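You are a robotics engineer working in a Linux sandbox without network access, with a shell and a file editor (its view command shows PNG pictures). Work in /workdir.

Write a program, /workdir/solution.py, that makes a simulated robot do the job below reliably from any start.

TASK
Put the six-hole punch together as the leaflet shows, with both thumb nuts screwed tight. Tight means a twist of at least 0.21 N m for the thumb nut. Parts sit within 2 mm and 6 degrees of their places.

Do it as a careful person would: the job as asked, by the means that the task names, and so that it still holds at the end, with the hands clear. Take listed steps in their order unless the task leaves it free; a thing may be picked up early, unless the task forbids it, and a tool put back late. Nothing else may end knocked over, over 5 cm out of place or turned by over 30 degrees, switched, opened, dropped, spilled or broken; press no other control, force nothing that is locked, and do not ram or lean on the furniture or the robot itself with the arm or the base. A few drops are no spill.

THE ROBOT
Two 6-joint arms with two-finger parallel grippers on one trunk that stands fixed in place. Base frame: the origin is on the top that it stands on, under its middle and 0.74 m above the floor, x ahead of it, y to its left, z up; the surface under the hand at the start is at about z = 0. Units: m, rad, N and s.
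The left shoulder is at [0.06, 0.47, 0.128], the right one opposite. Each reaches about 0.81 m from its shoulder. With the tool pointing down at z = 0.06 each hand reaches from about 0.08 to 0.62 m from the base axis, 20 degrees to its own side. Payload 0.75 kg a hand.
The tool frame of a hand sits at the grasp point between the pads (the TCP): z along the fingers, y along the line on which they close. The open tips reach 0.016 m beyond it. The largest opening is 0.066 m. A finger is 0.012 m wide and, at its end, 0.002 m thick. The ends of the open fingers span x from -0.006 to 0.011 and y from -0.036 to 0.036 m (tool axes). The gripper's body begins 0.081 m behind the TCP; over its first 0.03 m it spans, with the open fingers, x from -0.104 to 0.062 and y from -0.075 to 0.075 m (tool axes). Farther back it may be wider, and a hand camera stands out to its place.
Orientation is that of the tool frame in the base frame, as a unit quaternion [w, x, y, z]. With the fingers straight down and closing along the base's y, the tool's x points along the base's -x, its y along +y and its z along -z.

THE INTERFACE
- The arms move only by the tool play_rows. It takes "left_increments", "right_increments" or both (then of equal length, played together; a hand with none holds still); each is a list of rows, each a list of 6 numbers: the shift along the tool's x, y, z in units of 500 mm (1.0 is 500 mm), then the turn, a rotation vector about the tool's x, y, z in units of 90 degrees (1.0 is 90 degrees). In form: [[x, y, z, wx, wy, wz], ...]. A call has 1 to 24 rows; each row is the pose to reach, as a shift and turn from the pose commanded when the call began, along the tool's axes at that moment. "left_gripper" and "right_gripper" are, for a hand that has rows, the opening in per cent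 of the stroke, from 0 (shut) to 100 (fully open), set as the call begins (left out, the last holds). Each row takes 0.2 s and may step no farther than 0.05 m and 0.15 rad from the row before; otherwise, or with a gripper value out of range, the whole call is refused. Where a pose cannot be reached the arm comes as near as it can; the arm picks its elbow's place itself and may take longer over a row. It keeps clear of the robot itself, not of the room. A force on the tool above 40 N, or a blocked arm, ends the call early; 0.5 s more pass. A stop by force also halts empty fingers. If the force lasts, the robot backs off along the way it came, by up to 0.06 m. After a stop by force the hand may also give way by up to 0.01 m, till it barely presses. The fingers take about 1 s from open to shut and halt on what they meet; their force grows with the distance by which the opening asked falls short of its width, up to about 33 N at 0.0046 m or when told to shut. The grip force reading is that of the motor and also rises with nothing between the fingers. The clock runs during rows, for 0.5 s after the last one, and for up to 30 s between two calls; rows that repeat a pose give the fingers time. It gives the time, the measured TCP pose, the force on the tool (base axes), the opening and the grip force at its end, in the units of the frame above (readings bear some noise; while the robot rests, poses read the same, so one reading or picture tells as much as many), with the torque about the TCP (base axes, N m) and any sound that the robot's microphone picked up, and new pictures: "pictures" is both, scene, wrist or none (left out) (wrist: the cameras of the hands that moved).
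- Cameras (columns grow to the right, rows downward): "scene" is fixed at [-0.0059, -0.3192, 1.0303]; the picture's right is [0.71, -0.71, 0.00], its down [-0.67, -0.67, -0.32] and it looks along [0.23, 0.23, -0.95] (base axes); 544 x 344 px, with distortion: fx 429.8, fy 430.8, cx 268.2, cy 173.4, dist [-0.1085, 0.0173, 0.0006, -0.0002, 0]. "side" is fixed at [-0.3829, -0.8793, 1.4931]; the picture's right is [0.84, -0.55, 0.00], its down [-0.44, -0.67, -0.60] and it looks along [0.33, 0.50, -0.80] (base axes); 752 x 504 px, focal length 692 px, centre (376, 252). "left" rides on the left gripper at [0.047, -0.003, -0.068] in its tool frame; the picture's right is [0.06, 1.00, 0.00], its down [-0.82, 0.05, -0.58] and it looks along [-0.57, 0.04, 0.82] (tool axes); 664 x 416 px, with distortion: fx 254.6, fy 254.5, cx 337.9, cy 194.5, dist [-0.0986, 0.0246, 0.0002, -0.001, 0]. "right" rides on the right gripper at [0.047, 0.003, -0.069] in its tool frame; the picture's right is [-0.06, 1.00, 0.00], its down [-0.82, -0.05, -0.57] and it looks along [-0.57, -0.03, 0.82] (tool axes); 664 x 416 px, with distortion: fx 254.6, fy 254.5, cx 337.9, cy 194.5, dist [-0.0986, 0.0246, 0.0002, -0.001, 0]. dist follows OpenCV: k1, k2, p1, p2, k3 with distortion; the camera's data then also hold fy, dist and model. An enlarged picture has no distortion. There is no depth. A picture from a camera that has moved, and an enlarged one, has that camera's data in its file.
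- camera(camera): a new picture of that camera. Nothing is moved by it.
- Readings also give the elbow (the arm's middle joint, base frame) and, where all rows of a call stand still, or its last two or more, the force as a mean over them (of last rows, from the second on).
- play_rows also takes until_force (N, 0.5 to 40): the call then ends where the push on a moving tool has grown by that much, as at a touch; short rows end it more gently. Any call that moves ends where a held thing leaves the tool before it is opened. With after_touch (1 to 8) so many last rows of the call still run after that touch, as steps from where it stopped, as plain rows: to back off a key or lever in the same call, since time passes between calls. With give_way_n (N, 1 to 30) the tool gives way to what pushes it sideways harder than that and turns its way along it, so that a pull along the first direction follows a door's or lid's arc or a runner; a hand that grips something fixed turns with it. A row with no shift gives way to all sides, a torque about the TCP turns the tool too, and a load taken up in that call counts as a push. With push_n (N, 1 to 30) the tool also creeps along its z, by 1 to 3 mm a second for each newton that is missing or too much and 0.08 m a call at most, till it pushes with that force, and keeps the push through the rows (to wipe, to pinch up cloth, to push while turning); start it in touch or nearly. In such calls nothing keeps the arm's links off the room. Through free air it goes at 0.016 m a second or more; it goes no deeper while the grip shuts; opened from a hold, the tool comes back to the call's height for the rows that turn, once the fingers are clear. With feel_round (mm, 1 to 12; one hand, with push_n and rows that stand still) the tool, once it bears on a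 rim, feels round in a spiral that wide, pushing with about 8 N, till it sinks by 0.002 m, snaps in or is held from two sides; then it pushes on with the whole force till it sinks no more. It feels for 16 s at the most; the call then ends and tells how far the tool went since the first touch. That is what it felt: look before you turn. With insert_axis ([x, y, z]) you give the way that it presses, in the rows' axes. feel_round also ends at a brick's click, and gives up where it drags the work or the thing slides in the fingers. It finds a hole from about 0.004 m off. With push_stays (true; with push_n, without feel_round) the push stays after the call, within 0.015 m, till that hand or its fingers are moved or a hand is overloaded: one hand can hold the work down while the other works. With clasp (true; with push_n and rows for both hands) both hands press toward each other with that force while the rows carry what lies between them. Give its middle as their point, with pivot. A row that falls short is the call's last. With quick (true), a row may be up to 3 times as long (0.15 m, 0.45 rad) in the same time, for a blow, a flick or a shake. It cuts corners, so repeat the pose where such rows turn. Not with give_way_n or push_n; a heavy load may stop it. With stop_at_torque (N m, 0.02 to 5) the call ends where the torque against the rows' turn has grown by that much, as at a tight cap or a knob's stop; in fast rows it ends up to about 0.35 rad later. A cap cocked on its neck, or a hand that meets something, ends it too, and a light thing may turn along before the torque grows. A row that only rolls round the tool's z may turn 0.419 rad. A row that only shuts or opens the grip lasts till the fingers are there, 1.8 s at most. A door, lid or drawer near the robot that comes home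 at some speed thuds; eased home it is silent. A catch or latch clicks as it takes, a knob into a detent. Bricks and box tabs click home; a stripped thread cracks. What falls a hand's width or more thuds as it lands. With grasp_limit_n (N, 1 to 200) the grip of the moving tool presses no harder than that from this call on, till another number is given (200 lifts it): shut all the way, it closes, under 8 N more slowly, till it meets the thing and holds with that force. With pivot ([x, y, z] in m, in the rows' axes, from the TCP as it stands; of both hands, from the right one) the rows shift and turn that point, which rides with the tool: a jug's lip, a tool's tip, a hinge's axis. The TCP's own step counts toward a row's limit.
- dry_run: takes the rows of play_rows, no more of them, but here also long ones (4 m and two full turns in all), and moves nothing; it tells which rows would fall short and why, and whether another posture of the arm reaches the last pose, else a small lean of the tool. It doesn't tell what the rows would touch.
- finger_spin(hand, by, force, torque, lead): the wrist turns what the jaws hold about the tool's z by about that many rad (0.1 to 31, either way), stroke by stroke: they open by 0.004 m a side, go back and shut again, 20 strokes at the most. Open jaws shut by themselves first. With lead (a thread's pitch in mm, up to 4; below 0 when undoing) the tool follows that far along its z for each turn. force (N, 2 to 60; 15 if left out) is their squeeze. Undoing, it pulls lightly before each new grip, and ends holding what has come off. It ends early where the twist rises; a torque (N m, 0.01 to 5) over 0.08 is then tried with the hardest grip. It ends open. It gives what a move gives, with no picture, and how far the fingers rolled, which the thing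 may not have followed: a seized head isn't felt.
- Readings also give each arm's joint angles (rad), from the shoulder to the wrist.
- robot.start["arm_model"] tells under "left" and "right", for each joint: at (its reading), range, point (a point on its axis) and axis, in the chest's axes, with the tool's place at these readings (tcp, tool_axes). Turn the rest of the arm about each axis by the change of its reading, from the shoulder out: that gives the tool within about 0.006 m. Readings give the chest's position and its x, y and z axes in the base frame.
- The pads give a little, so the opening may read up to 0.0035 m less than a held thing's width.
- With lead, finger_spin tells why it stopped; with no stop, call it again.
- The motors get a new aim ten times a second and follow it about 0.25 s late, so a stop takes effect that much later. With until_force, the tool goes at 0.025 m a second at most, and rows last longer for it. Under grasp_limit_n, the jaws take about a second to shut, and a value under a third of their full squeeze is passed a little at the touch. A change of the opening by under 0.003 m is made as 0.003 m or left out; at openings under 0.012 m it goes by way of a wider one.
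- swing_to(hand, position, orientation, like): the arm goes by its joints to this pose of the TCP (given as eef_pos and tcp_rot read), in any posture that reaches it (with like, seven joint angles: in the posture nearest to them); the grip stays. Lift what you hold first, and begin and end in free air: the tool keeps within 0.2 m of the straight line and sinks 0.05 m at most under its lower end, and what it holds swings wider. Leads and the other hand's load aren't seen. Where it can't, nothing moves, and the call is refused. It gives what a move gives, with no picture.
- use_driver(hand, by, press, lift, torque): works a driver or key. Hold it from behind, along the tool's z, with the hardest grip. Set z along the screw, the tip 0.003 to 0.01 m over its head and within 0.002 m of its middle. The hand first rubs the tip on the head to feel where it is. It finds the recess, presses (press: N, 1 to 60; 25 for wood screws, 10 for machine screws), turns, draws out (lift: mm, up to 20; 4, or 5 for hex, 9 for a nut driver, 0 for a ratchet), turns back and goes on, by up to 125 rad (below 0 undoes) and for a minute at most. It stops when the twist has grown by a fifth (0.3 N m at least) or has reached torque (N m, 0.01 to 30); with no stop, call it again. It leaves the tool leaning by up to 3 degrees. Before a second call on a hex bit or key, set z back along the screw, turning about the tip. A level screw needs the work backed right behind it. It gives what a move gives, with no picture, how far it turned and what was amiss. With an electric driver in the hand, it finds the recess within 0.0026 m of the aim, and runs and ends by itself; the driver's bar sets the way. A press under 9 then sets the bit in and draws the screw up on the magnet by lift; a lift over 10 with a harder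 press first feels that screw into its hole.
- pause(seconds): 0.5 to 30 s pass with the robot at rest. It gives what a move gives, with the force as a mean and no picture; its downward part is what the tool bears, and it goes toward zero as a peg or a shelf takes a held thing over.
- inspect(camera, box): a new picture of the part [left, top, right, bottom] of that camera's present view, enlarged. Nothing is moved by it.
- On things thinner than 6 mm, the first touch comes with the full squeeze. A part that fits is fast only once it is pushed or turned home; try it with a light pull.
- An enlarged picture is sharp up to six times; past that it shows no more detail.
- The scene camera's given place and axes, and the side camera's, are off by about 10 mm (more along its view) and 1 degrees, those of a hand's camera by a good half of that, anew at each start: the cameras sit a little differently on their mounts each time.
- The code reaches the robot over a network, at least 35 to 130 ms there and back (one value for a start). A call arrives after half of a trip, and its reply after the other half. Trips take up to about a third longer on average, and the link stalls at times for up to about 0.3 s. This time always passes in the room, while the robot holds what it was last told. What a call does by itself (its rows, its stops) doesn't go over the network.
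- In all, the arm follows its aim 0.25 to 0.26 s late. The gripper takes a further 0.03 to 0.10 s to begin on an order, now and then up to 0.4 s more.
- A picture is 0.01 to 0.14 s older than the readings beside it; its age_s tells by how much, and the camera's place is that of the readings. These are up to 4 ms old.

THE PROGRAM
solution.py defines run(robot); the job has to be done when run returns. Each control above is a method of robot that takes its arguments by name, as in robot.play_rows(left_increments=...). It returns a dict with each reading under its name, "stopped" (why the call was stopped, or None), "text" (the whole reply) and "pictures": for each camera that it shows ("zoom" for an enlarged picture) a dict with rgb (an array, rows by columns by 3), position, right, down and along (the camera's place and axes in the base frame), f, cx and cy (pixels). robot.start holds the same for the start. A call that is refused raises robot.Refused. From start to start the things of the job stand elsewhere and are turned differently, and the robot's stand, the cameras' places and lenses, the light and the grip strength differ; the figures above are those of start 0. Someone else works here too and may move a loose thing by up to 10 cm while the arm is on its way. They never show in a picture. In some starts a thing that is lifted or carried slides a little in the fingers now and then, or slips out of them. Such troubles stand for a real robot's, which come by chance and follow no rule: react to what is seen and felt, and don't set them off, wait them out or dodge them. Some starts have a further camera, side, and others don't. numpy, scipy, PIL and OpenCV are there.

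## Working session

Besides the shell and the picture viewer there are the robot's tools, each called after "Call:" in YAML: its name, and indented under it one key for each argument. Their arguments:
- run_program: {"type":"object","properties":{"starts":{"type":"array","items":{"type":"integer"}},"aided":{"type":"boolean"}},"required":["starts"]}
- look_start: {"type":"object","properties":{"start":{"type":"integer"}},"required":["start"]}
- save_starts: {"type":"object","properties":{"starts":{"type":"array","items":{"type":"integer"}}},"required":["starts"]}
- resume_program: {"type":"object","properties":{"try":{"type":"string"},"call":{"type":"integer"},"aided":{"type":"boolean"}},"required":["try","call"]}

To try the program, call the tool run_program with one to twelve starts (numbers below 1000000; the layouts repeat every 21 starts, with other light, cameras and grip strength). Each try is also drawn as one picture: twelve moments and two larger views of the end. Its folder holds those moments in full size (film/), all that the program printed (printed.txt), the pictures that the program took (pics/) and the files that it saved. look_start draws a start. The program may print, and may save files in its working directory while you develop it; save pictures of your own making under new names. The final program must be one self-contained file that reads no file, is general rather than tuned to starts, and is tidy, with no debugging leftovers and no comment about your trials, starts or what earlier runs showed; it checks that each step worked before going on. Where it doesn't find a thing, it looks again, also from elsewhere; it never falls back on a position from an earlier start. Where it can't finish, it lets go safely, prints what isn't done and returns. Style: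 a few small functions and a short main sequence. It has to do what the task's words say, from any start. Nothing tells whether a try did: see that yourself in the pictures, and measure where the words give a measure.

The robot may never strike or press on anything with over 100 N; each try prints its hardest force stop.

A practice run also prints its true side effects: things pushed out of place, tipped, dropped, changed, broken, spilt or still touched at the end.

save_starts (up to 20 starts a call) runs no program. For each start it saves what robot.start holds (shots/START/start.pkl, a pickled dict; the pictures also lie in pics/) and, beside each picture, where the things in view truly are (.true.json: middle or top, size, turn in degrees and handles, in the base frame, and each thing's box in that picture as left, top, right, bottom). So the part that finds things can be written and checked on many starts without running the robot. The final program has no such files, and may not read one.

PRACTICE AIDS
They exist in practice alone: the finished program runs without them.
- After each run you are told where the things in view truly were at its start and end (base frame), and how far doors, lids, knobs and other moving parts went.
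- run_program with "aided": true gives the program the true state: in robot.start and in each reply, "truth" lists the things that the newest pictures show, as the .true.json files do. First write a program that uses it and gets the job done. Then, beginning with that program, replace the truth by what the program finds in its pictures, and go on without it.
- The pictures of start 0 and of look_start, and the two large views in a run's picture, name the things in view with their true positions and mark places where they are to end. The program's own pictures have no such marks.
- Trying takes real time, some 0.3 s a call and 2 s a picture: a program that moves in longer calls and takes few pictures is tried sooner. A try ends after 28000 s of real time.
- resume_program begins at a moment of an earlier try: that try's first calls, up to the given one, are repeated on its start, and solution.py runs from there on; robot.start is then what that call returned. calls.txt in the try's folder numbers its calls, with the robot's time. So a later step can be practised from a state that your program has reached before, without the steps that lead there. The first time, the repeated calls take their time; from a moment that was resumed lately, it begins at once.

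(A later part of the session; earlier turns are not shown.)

View /workdir/runs/009_start0/film.png

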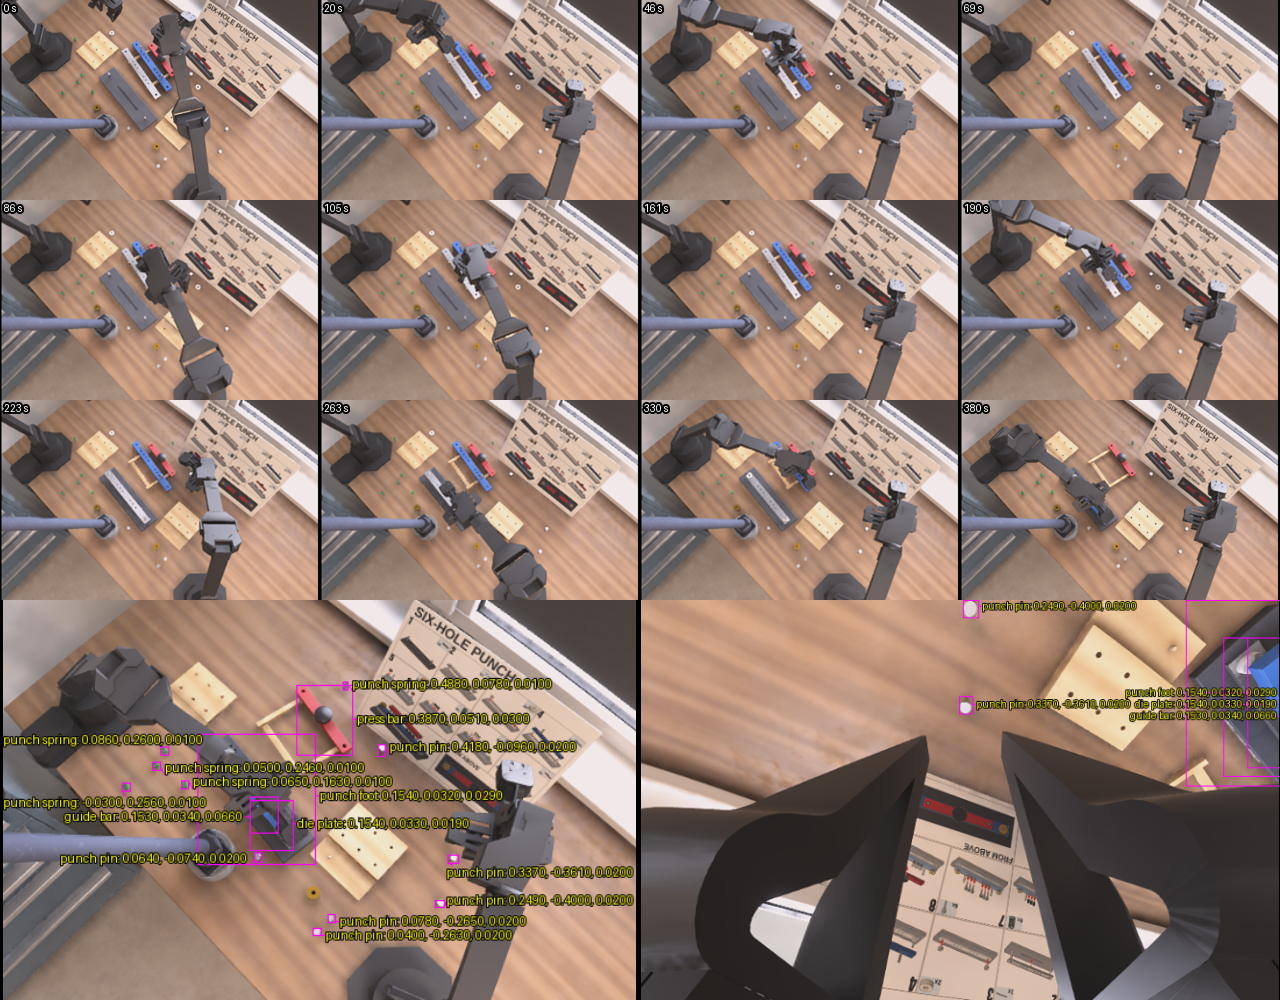

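```bash
cd /workdir && for s in 3 16; do echo == $s; cut -c1-200 runs/009_start$s/log.txt | grep -E 'PLAN|height|settle|fit' | head -70; done; ls runs/009_start9/pics | tail -30; cat dev/h.py | head -40
```

```text
== 3
  90 PLAN die plate right pick [227.5  19.8  11.2  92.5] pitch 0 seat [0. 0.] open 42 0s
  92   fit die plate q 0.94 [-0.07  0.1   0.34 -0.04  0.41  0.94]
 101   settle 8 [-0.11 -0.05  5.48] [-8.  4.  3.]
 106   settle 4 [-0.24  0.25 -0.57] [1. 1. 0.]
 110   fit die plate q 0.9 [ 0.24 -0.15 -0.05  0.37 -0.81 -1.29]
 110   fit foot q 0.81 [-0.1  -0.02  0.26  0.07  0.18 -1.48]
 112   settle 1 [ 0.35 -0.16  2.53] [-5. -3.  1.]
 113 height 53.38
 114 height 14.18
 118   fit die plate q 0.93 [-0.42 -0.04 -0.33  3.01  1.73  3.48]
 118 PLAN spacer collar right pick [  16.6 -292.8    1.5  105. ] pitch 0 seat [-126.    0.] open 34 0s
 121   fit spacer collar q 0.77 [-0.8   0.18 -1.45  0.09  0.1   0.  ]
 130   settle 8 [0.39 0.31 5.09] [-23.  -2.   5.]
 131   settle 0 [0.12 0.35 0.31] [2. 2. 4.]
 136   fit spacer collar q 0.49 [-0.05 -0.06  0.09  0.58 -0.43  0.  ]
 136   fit foot q 0.87 [-0.03 -0.25 -0.12  0.17  0.22  0.84]
 145   settle 8 [ 0.2  -0.11  3.87] [-10.   2.  13.]
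 146 height 58.59
 147 height 21.7
 151   fit spacer collar q 0.42 [ 0.66 -0.08 -0.11 -0.35  4.94  0.  ]
 151 PLAN spacer collar left pick [ -24.   330.6    0.8 -120. ] pitch 0 seat [ 126. -165.] open 34 0s
 154   fit spacer collar q 0.76 [-0.34 -0.2  -0.25 -0.11 -0.    0.  ]
 163   settle 8 [-0.17 -0.33  6.41] [ 24. -13.  -0.]
 172   settle 8 [-0.57 -0.77  0.72] [ 4.  1. -6.]
 178   fit spacer collar q 0.57 [-0.27 -0.   -0.17 -0.68  7.78  0.  ]
 178   fit foot q 0.86 [-0.22  0.3   0.32 -0.12  0.21  0.69]
 181   settle 2 [-0.13  0.2   2.89] [ 8. -1. -1.]
 182 height 56.63
 183 height 21.63
 187   fit spacer collar q 0.33 [-0.37  0.31 -0.49  0.12 -1.07 -0.  ]
 187 PLAN guide bar left pick [285.8  22.3  10.6 -87.5] pitch -30 seat [  0. 180.] open 37 0s
 189   fit guide bar q 0.88 [-0.47 -0.22  0.12 -0.08 -0.61 -0.94]
 198   settle 8 [-0.07  0.16  2.1 ] [14.  4. -5.]
 200   settle 1 [-0.55  0.03  0.68] [ 2. -2. -0.]
 204   fit guide bar q 0.57 [  3.    -0.02   0.94  -0.71 -24.29 -10.93]
 204   fit foot q 0.64 [ 0.    0.07  0.01 -0.    0.04 -1.33]
 213   settle 8 [0.12 0.62 1.66] [13. -6. -4.]
 214 height 53.94
 215 height 29.59
 219   fit guide bar q 0.92 [-0.44  0.62 -1.28 -5.9   0.2  -2.91]
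== 16
  90 PLAN die plate right pick [278.5 -68.5  11.4  90.9] pitch 0 seat [0. 0.] open 37 0s
  92   fit die plate q 0.94 [ 0.01  0.04 -0.05  0.01  1.65  0.13]
 101   settle 8 [-0.05 -0.11  4.64] [-10.   6.  -1.]
 103   settle 1 [-0.2   0.3   0.45] [-1. -1.  3.]
 107   fit die plate q 0.74 [-0.12 -0.24  0.28  0.25  1.23  1.52]
 107   fit foot q 0.79 [-0.67 -0.13  0.29 -0.02  0.34  0.97]
 110   settle 2 [0.2  0.14 2.28] [-3.  1. -0.]
 111 height 56.17
 112 height 15.04
 116   fit die plate q 0.93 [ 0.89  0.21 -0.61  3.11  0.68  1.78]
 116 PLAN spacer collar left pick [327.7  89.8  -0.4 -60. ] pitch 0 seat [ 126. -165.] open 34 1s
 119   fit spacer collar q 0.85 [ 0.22  0.03 -0.49 -0.14  0.14 -0.  ]
 122   settle 2 [ 0.17 -0.51  2.99] [ 4.  3. -1.]
 123   settle 0 [-0.28 -0.56  0.44] [-2. -1. -1.]
 128   fit spacer collar q 0.61 [-0.32  0.04 -0.01 -0.99  9.7  -0.  ]
 128   fit foot q 0.86 [ 0.28  0.26 -0.3   0.    0.69 -2.06]
 137   settle 8 [0.09 0.2  3.36] [7. 4. 1.]
 138 height 57.24
 139 height 21.82
 143   fit spacer collar q 0.66 [ 0.27 -0.01 -0.4  -3.07  0.22  0.  ]
 143 PLAN spacer collar right pick [  82.  -265.8    0.3   90. ] pitch 0 seat [-126.  -15.] open 34 1s
 146   fit spacer collar q 0.71 [ 0.11 -0.09 -0.44  0.02  0.08  0.  ]
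 155   settle 8 [0.48 0.85 5.15] [-20.  -3.   5.]
 162   settle 6 [-0.33 -0.23  0.84] [-1. -4.  1.]
 167   fit spacer collar q 0.52 [-0.   -0.07 -0.07  0.12  5.05 -0.  ]
 167   fit foot q 0.88 [ 0.38 -0.05  0.16  0.05  0.95  0.3 ]
 171   settle 3 [ 0.25 -0.04  1.95] [-6. -1.  0.]
 172 height 57.01
 173 height 21.65
 177   fit spacer collar q 0.59 [-0.16 -0.53 -0.55  1.1   2.15  0.  ]
 177 PLAN guide bar right pick [ 327.2 -153.8   10.8   91.4] pitch 0 seat [0. 0.] open 42 0s
 179   fit guide bar q 0.81 [-0.08 -0.12 -0.03  0.12 -0.37 -1.01]
 186   settle 6 [-0.01 -0.36  2.9 ] [-7.  9.  3.]
 190   settle 3 [-0.19 -0.21  0.63] [ 0. -4.  5.]
 194   fit guide bar q 0.73 [ 0.72 -0.24 -0.46  1.33 -0.72  2.17]
 194   fit foot q 0.79 [-0.55 -0.32  0.07  0.02  0.15  0.27]
 203   settle 8 [-0.07 -0.27  2.72] [-7. -1. -1.]
 204 height 57.2
 205 height 33.86
 209   fit guide bar q 0.89 [  0.98   0.31   5.7   -0.28 -52.05   3.48]
104_right.json
104_right.png
107_right.json
107_right.png
109_right.json
109_right.png
112_right.json
112_right.png
128_right.json
128_right.png
142_right.json
142_right.png
146_right.json
146_right.png
148_zoom.json
148_zoom.png
167_right.json
167_right.png
168_zoom.json
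168_zoom.png
181_right.json
181_right.png
184_zoom.json
184_zoom.png
187_zoom.json
187_zoom.png
212_left.json
212_left.png
213_zoom.json
213_zoom.png
# dev helpers: exec after the sources
import pickle,glob,json,sys,time
np.set_printoptions(precision=2,suppress=True,linewidth=190)
exec(open('/workdir/dev/plot.py').read())
def draw(pic,model,T,hidden_by=None,im=None):
    im=pic.rgb[:,:,::-1].copy() if im is None else im
    free=pic.mask((hidden_by or Picture.fingers)(pic));e=Edges(pic,model,T,free)
    for c in cv2.findContours(free,cv2.RETR_LIST,cv2.CHAIN_APPROX_SIMPLE)[0]: cv2.polylines(im,[c],True,(255,255,0))
    if len(e.uv):
        o,f=e.offsets(pic.linear(),round(2*np.median(e.tolerance)));o=o/e.tolerance
        for a,oo,ff in zip(e.uv,o,f): cv2.circle(im,tuple(np.rint(a*8).astype(int)),10,(0,255,0) if ff and abs(oo)<1 else (0,0,255),-1,cv2.LINE_AA,3)
    return im
def small(im,k): return cv2.resize(im,None,fx=k,fy=k,interpolation=cv2.INTER_AREA)
def loadrun(d):
    L=pickle.load(open(d+'/log.pkl','rb'));F=[f for f in sorted(glob.glob(d+'/pics/*.png')) if '/000_' not in f]
    for l,f in zip(L,F): l['pic']['rgb']=cv2.imread(f)[:,:,::-1].copy()
    return L
def truths(st):
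    out={}
    for c in('side','scene','left','right'):
        try:
            for t in json.load(open(f'/workdir/shots/{st%21}/pics/000_{c}.true.json'))['things']:
                if 'centre' in t: out[(t['name'],*t['centre'])]=t
        except FileNotFoundError: pass
    return list(out.values())
```

```bash
cd /workdir && ls runs/009_start9/fits runs/009_start16/fits; python3 -c "
import cv2,numpy as np
F=['runs/009_start9/fits/0136_spacer.jpg']
import glob
a=sorted(glob.glob('runs/009_start9/fits/*.jpg'))
ims=[cv2.imread(f) for f in a[:9]]
cv2.imwrite('v/a.png',np.vstack([np.hstack(ims[i:i+3]) for i in (0,3,6)]))
print(a[:9])
"
```

```text
runs/009_start16/fits:
0092_die.jpg
0092_die.pkl
0107_die.jpg
0107_die.pkl
0107_foot.jpg
0107_foot.pkl
0116_die.jpg
0116_die.pkl
0119_spacer.jpg
0119_spacer.pkl
0127_foot.jpg
0127_foot.pkl
0128_spacer.jpg
0128_spacer.pkl
0143_spacer.jpg
0143_spacer.pkl
0146_spacer.jpg
0146_spacer.pkl
0166_foot.jpg
0166_foot.pkl
0167_spacer.jpg
0167_spacer.pkl
0177_spacer.jpg
0177_spacer.pkl
0179_guide.jpg
0179_guide.pkl
0194_foot.jpg
0194_foot.pkl
0194_guide.jpg
0194_guide.pkl
0209_guide.jpg
0209_guide.pkl

runs/009_start9/fits:
0092_die.jpg
0092_die.pkl
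0106_die.jpg
0106_die.pkl
0106_foot.jpg
0106_foot.pkl
0121_die.jpg
0121_die.pkl
0123_spacer.jpg
0123_spacer.pkl
0140_foot.jpg
0140_foot.pkl
0141_spacer.jpg
0141_spacer.pkl
0155_spacer.jpg
0155_spacer.pkl
0158_spacer.jpg
0158_spacer.pkl
0180_foot.jpg
0180_foot.pkl
0181_spacer.jpg
0181_spacer.pklTraceback (most recent call last):
  File "<string>", line 7, in <module>
    cv2.imwrite('v/a.png',np.vstack([np.hstack(ims[i:i+3]) for i in (0,3,6)]))
                                     ~~~~~~~~~^^^^^^^^^^^^
    return _nx.concatenate(arrs, 1, dtype=dtype, casting=casting)
           ~~~~~~~~~~~~~~~^^^^^^^^^^^^^^^^^^^^^^^^^^^^^^^^^^^^^^^
ValueError: all the input array dimensions except for the concatenation axis must match exactly, but along dimension 0, the array at index 0 has size 416 and the array at index 1 has size 415
```

View /workdir/v/a.png

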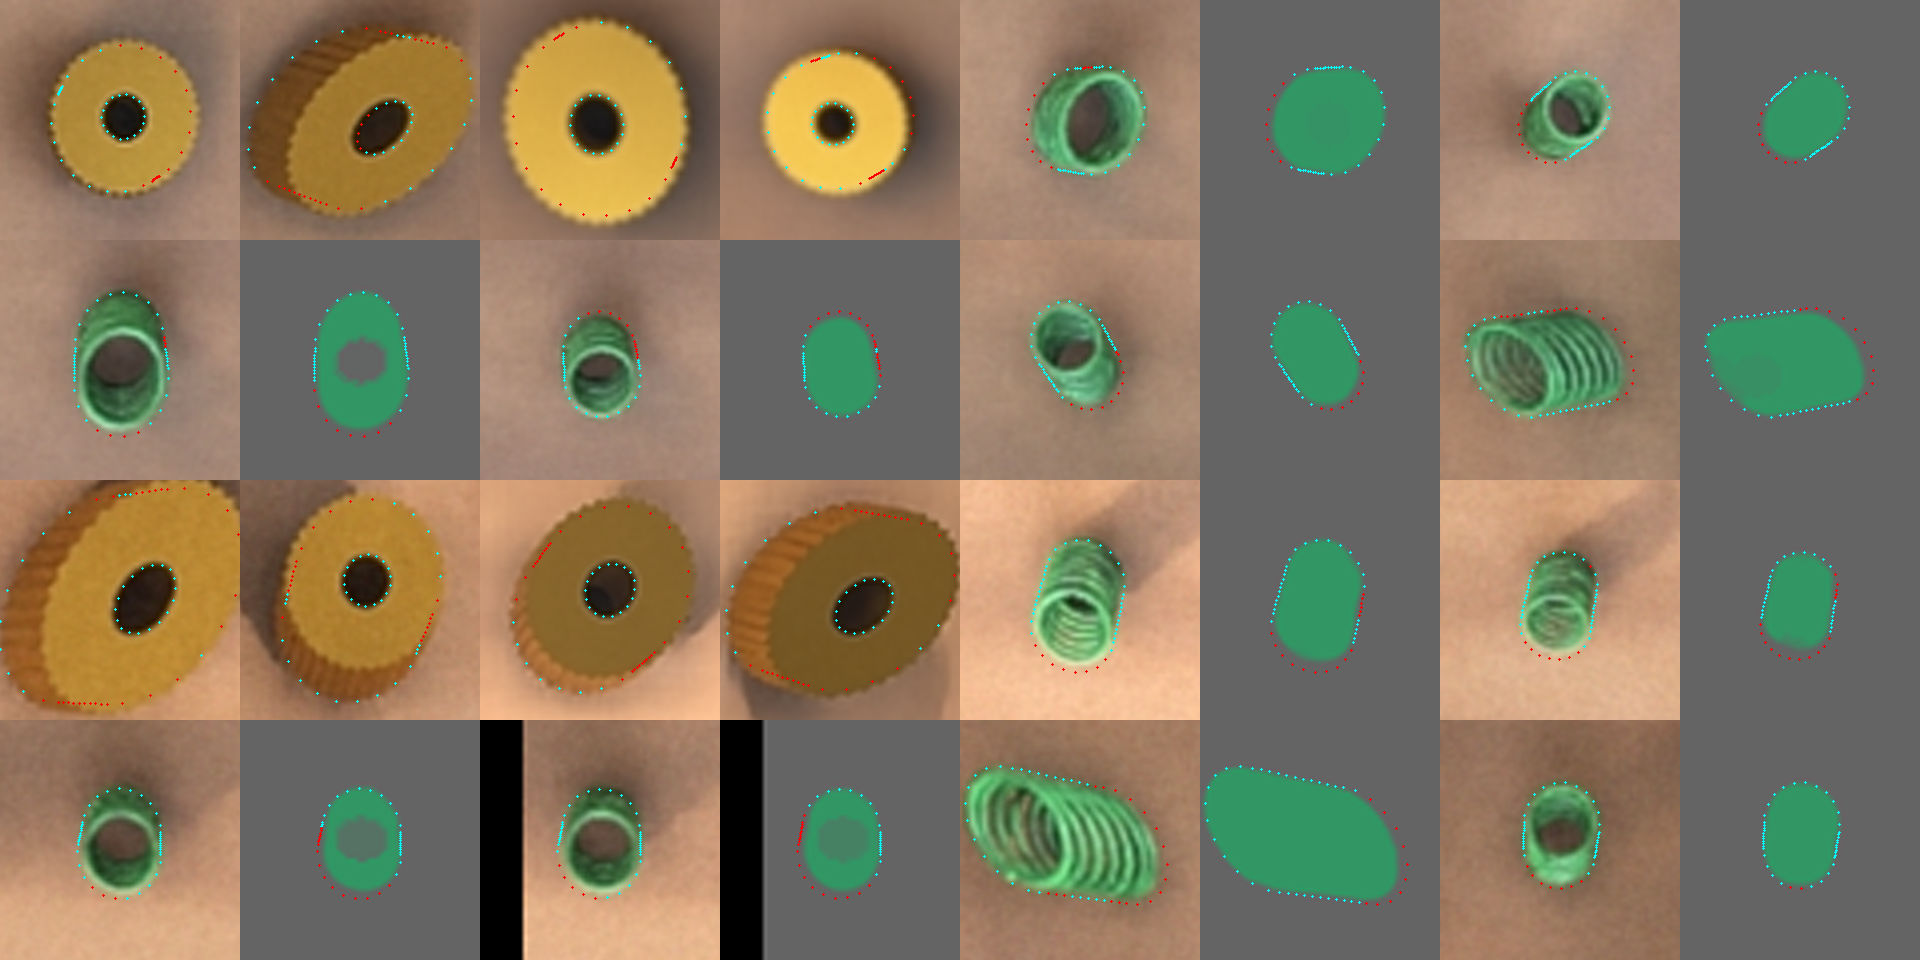

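```bash
cd /workdir && cat > m.py <<'E'
#!/usr/bin/env python3
# montage: m.py cols scale files...
import sys,cv2,numpy as np,os
cols,k=int(sys.argv[1]),float(sys.argv[2]);F=sys.argv[3:];w,h=int(664*k),int(416*k);ims=[]
for f in F:
    im=cv2.resize(cv2.imread(f),(w,h),interpolation=cv2.INTER_AREA if k<1 else cv2.INTER_CUBIC)
    p=f.split('/');cv2.putText(im,(p[1][4:].replace('start','') if len(p)>2 else '')+' '+os.path.basename(f)[:-4],(3,12),0,.45,(0,255,255),1,cv2.LINE_AA);ims.append(im)
ims+=[np.zeros((h,w,3),np.uint8)]*(-len(ims)%cols)
cv2.imwrite('/workdir/v/a.png',np.vstack([np.hstack(ims[i:i+cols]) for i in range(0,len(ims),cols)]))
E
chmod +x m.py; cd /workdir; ./m.py 2 1 runs/009_start9/fits/{0106_die,0106_foot,0121_die,0140_foot,0141_spacer,0180_foot}.jpg
```

```text
(no output)
```

View /workdir/v/a.png

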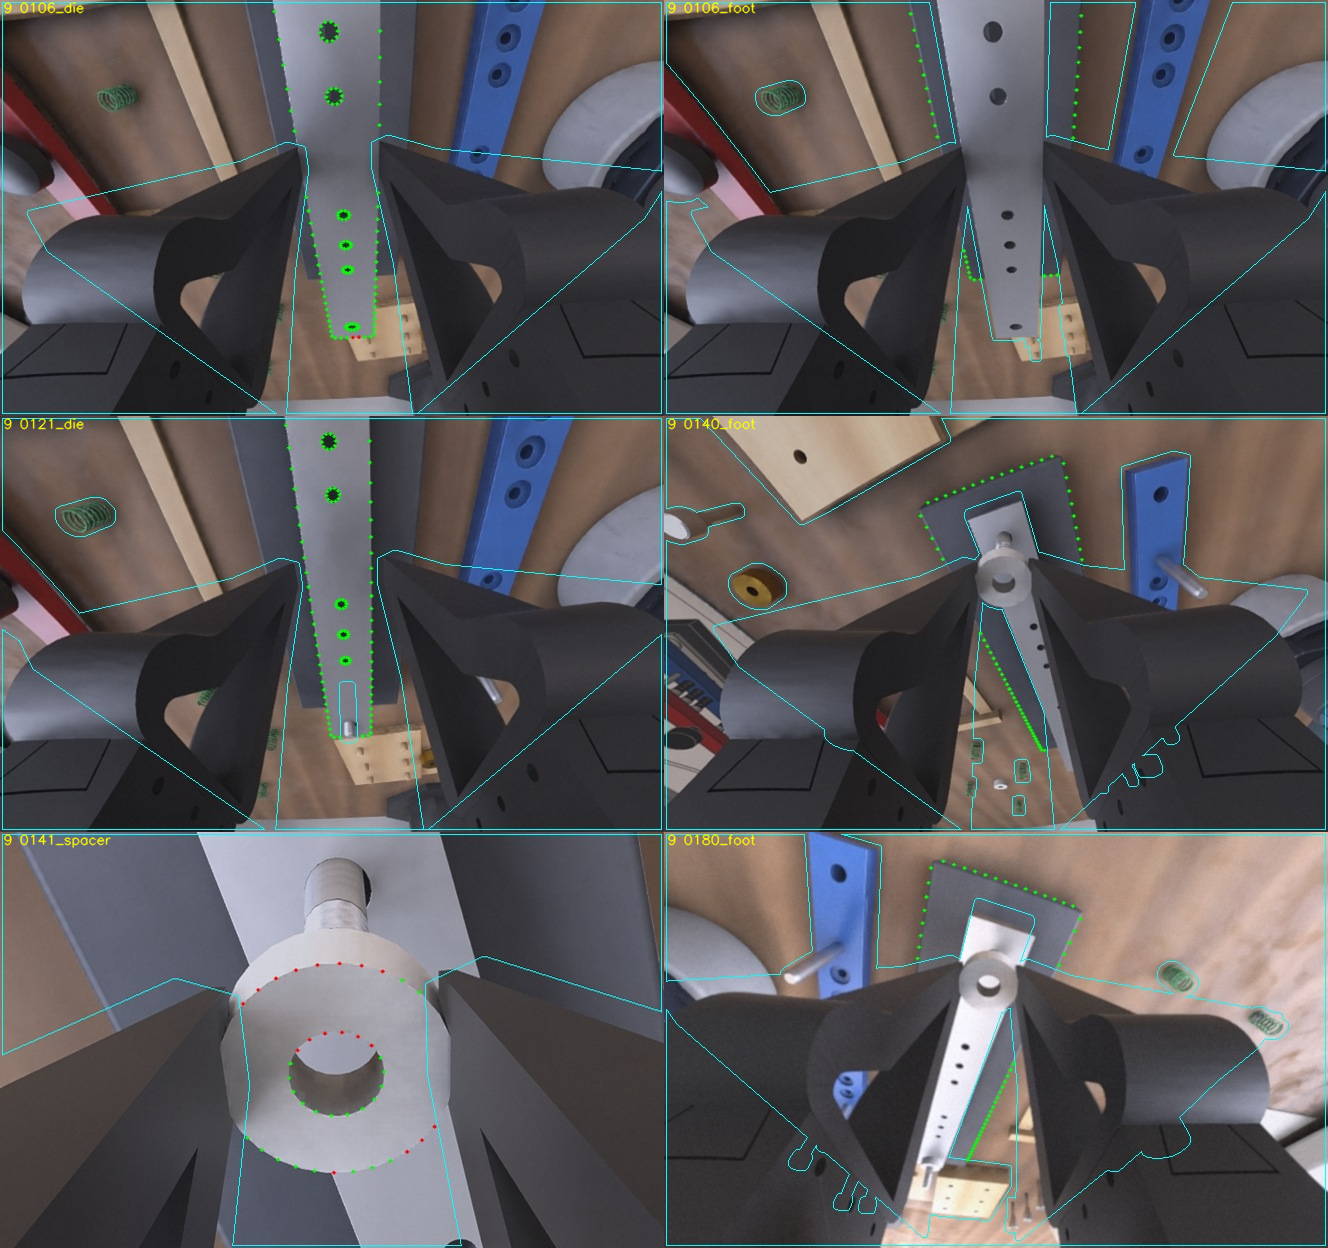

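```bash
cd /workdir; ./m.py 2 1 runs/009_start3/fits/{0204_guide,0204_foot,0219_guide}.jpg runs/009_start16/fits/{0209_guide,0128_spacer,0143_spacer}.jpg; cat runs/009_start9/calls.txt | tail -5 | cut -c1-300; ls -la --time-style=full-iso runs/009_start0 | head -30
```

```text
186 330.6 s play_rows
187 332.2 s play_rows
188 335.1 s play_rows
189 337.8 s play_rows
190 338.6 s swing_to
total 18300
drwxr-xr-x  5 agent agent     4096 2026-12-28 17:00:14.157474913 +0000 .
drwxr-xr-x 22 agent agent     4096 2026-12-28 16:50:00.641452490 +0000 ..
-rw-r--r--  1 agent agent     4315 1970-01-01 00:00:00.000000000 +0000 calls.txt
drwxr-xr-x  2 agent agent     4096 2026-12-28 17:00:14.141474913 +0000 film
-rw-r--r--  1 agent agent  1757527 1970-01-01 00:00:00.000000000 +0000 film.png
drwxr-xr-x  2 agent agent     4096 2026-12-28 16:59:57.705474312 +0000 fits
-rw-r--r--  1 agent agent     3305 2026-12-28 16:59:57.712336672 +0000 log.txt
drwxr-xr-x  2 agent agent     4096 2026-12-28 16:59:57.659186476 +0000 pics
-rw-r--r--  1 agent agent        0 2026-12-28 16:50:00.662313589 +0000 printed.txt
-rw-r--r--  1 agent agent    58396 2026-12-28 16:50:00.337862439 +0000 solution.py
-rw-r--r--  1 agent agent     5794 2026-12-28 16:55:06.515861549 +0000 state_119.pkl
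-rw-r--r--  1 agent agent     5794 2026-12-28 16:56:22.629150242 +0000 state_146.pkl
-rw-r--r--  1 agent agent     5794 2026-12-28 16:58:12.923005528 +0000 state_182.pkl
-rw-r--r--  1 agent agent     5794 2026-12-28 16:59:57.712336672 +0000 state_212.pkl
-rw-r--r--  1 agent agent     5794 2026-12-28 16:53:35.901671870 +0000 state_90.pkl
-rw-r--r--  1 agent agent 16839149 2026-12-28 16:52:45.745458524 +0000 survey.pkl
```

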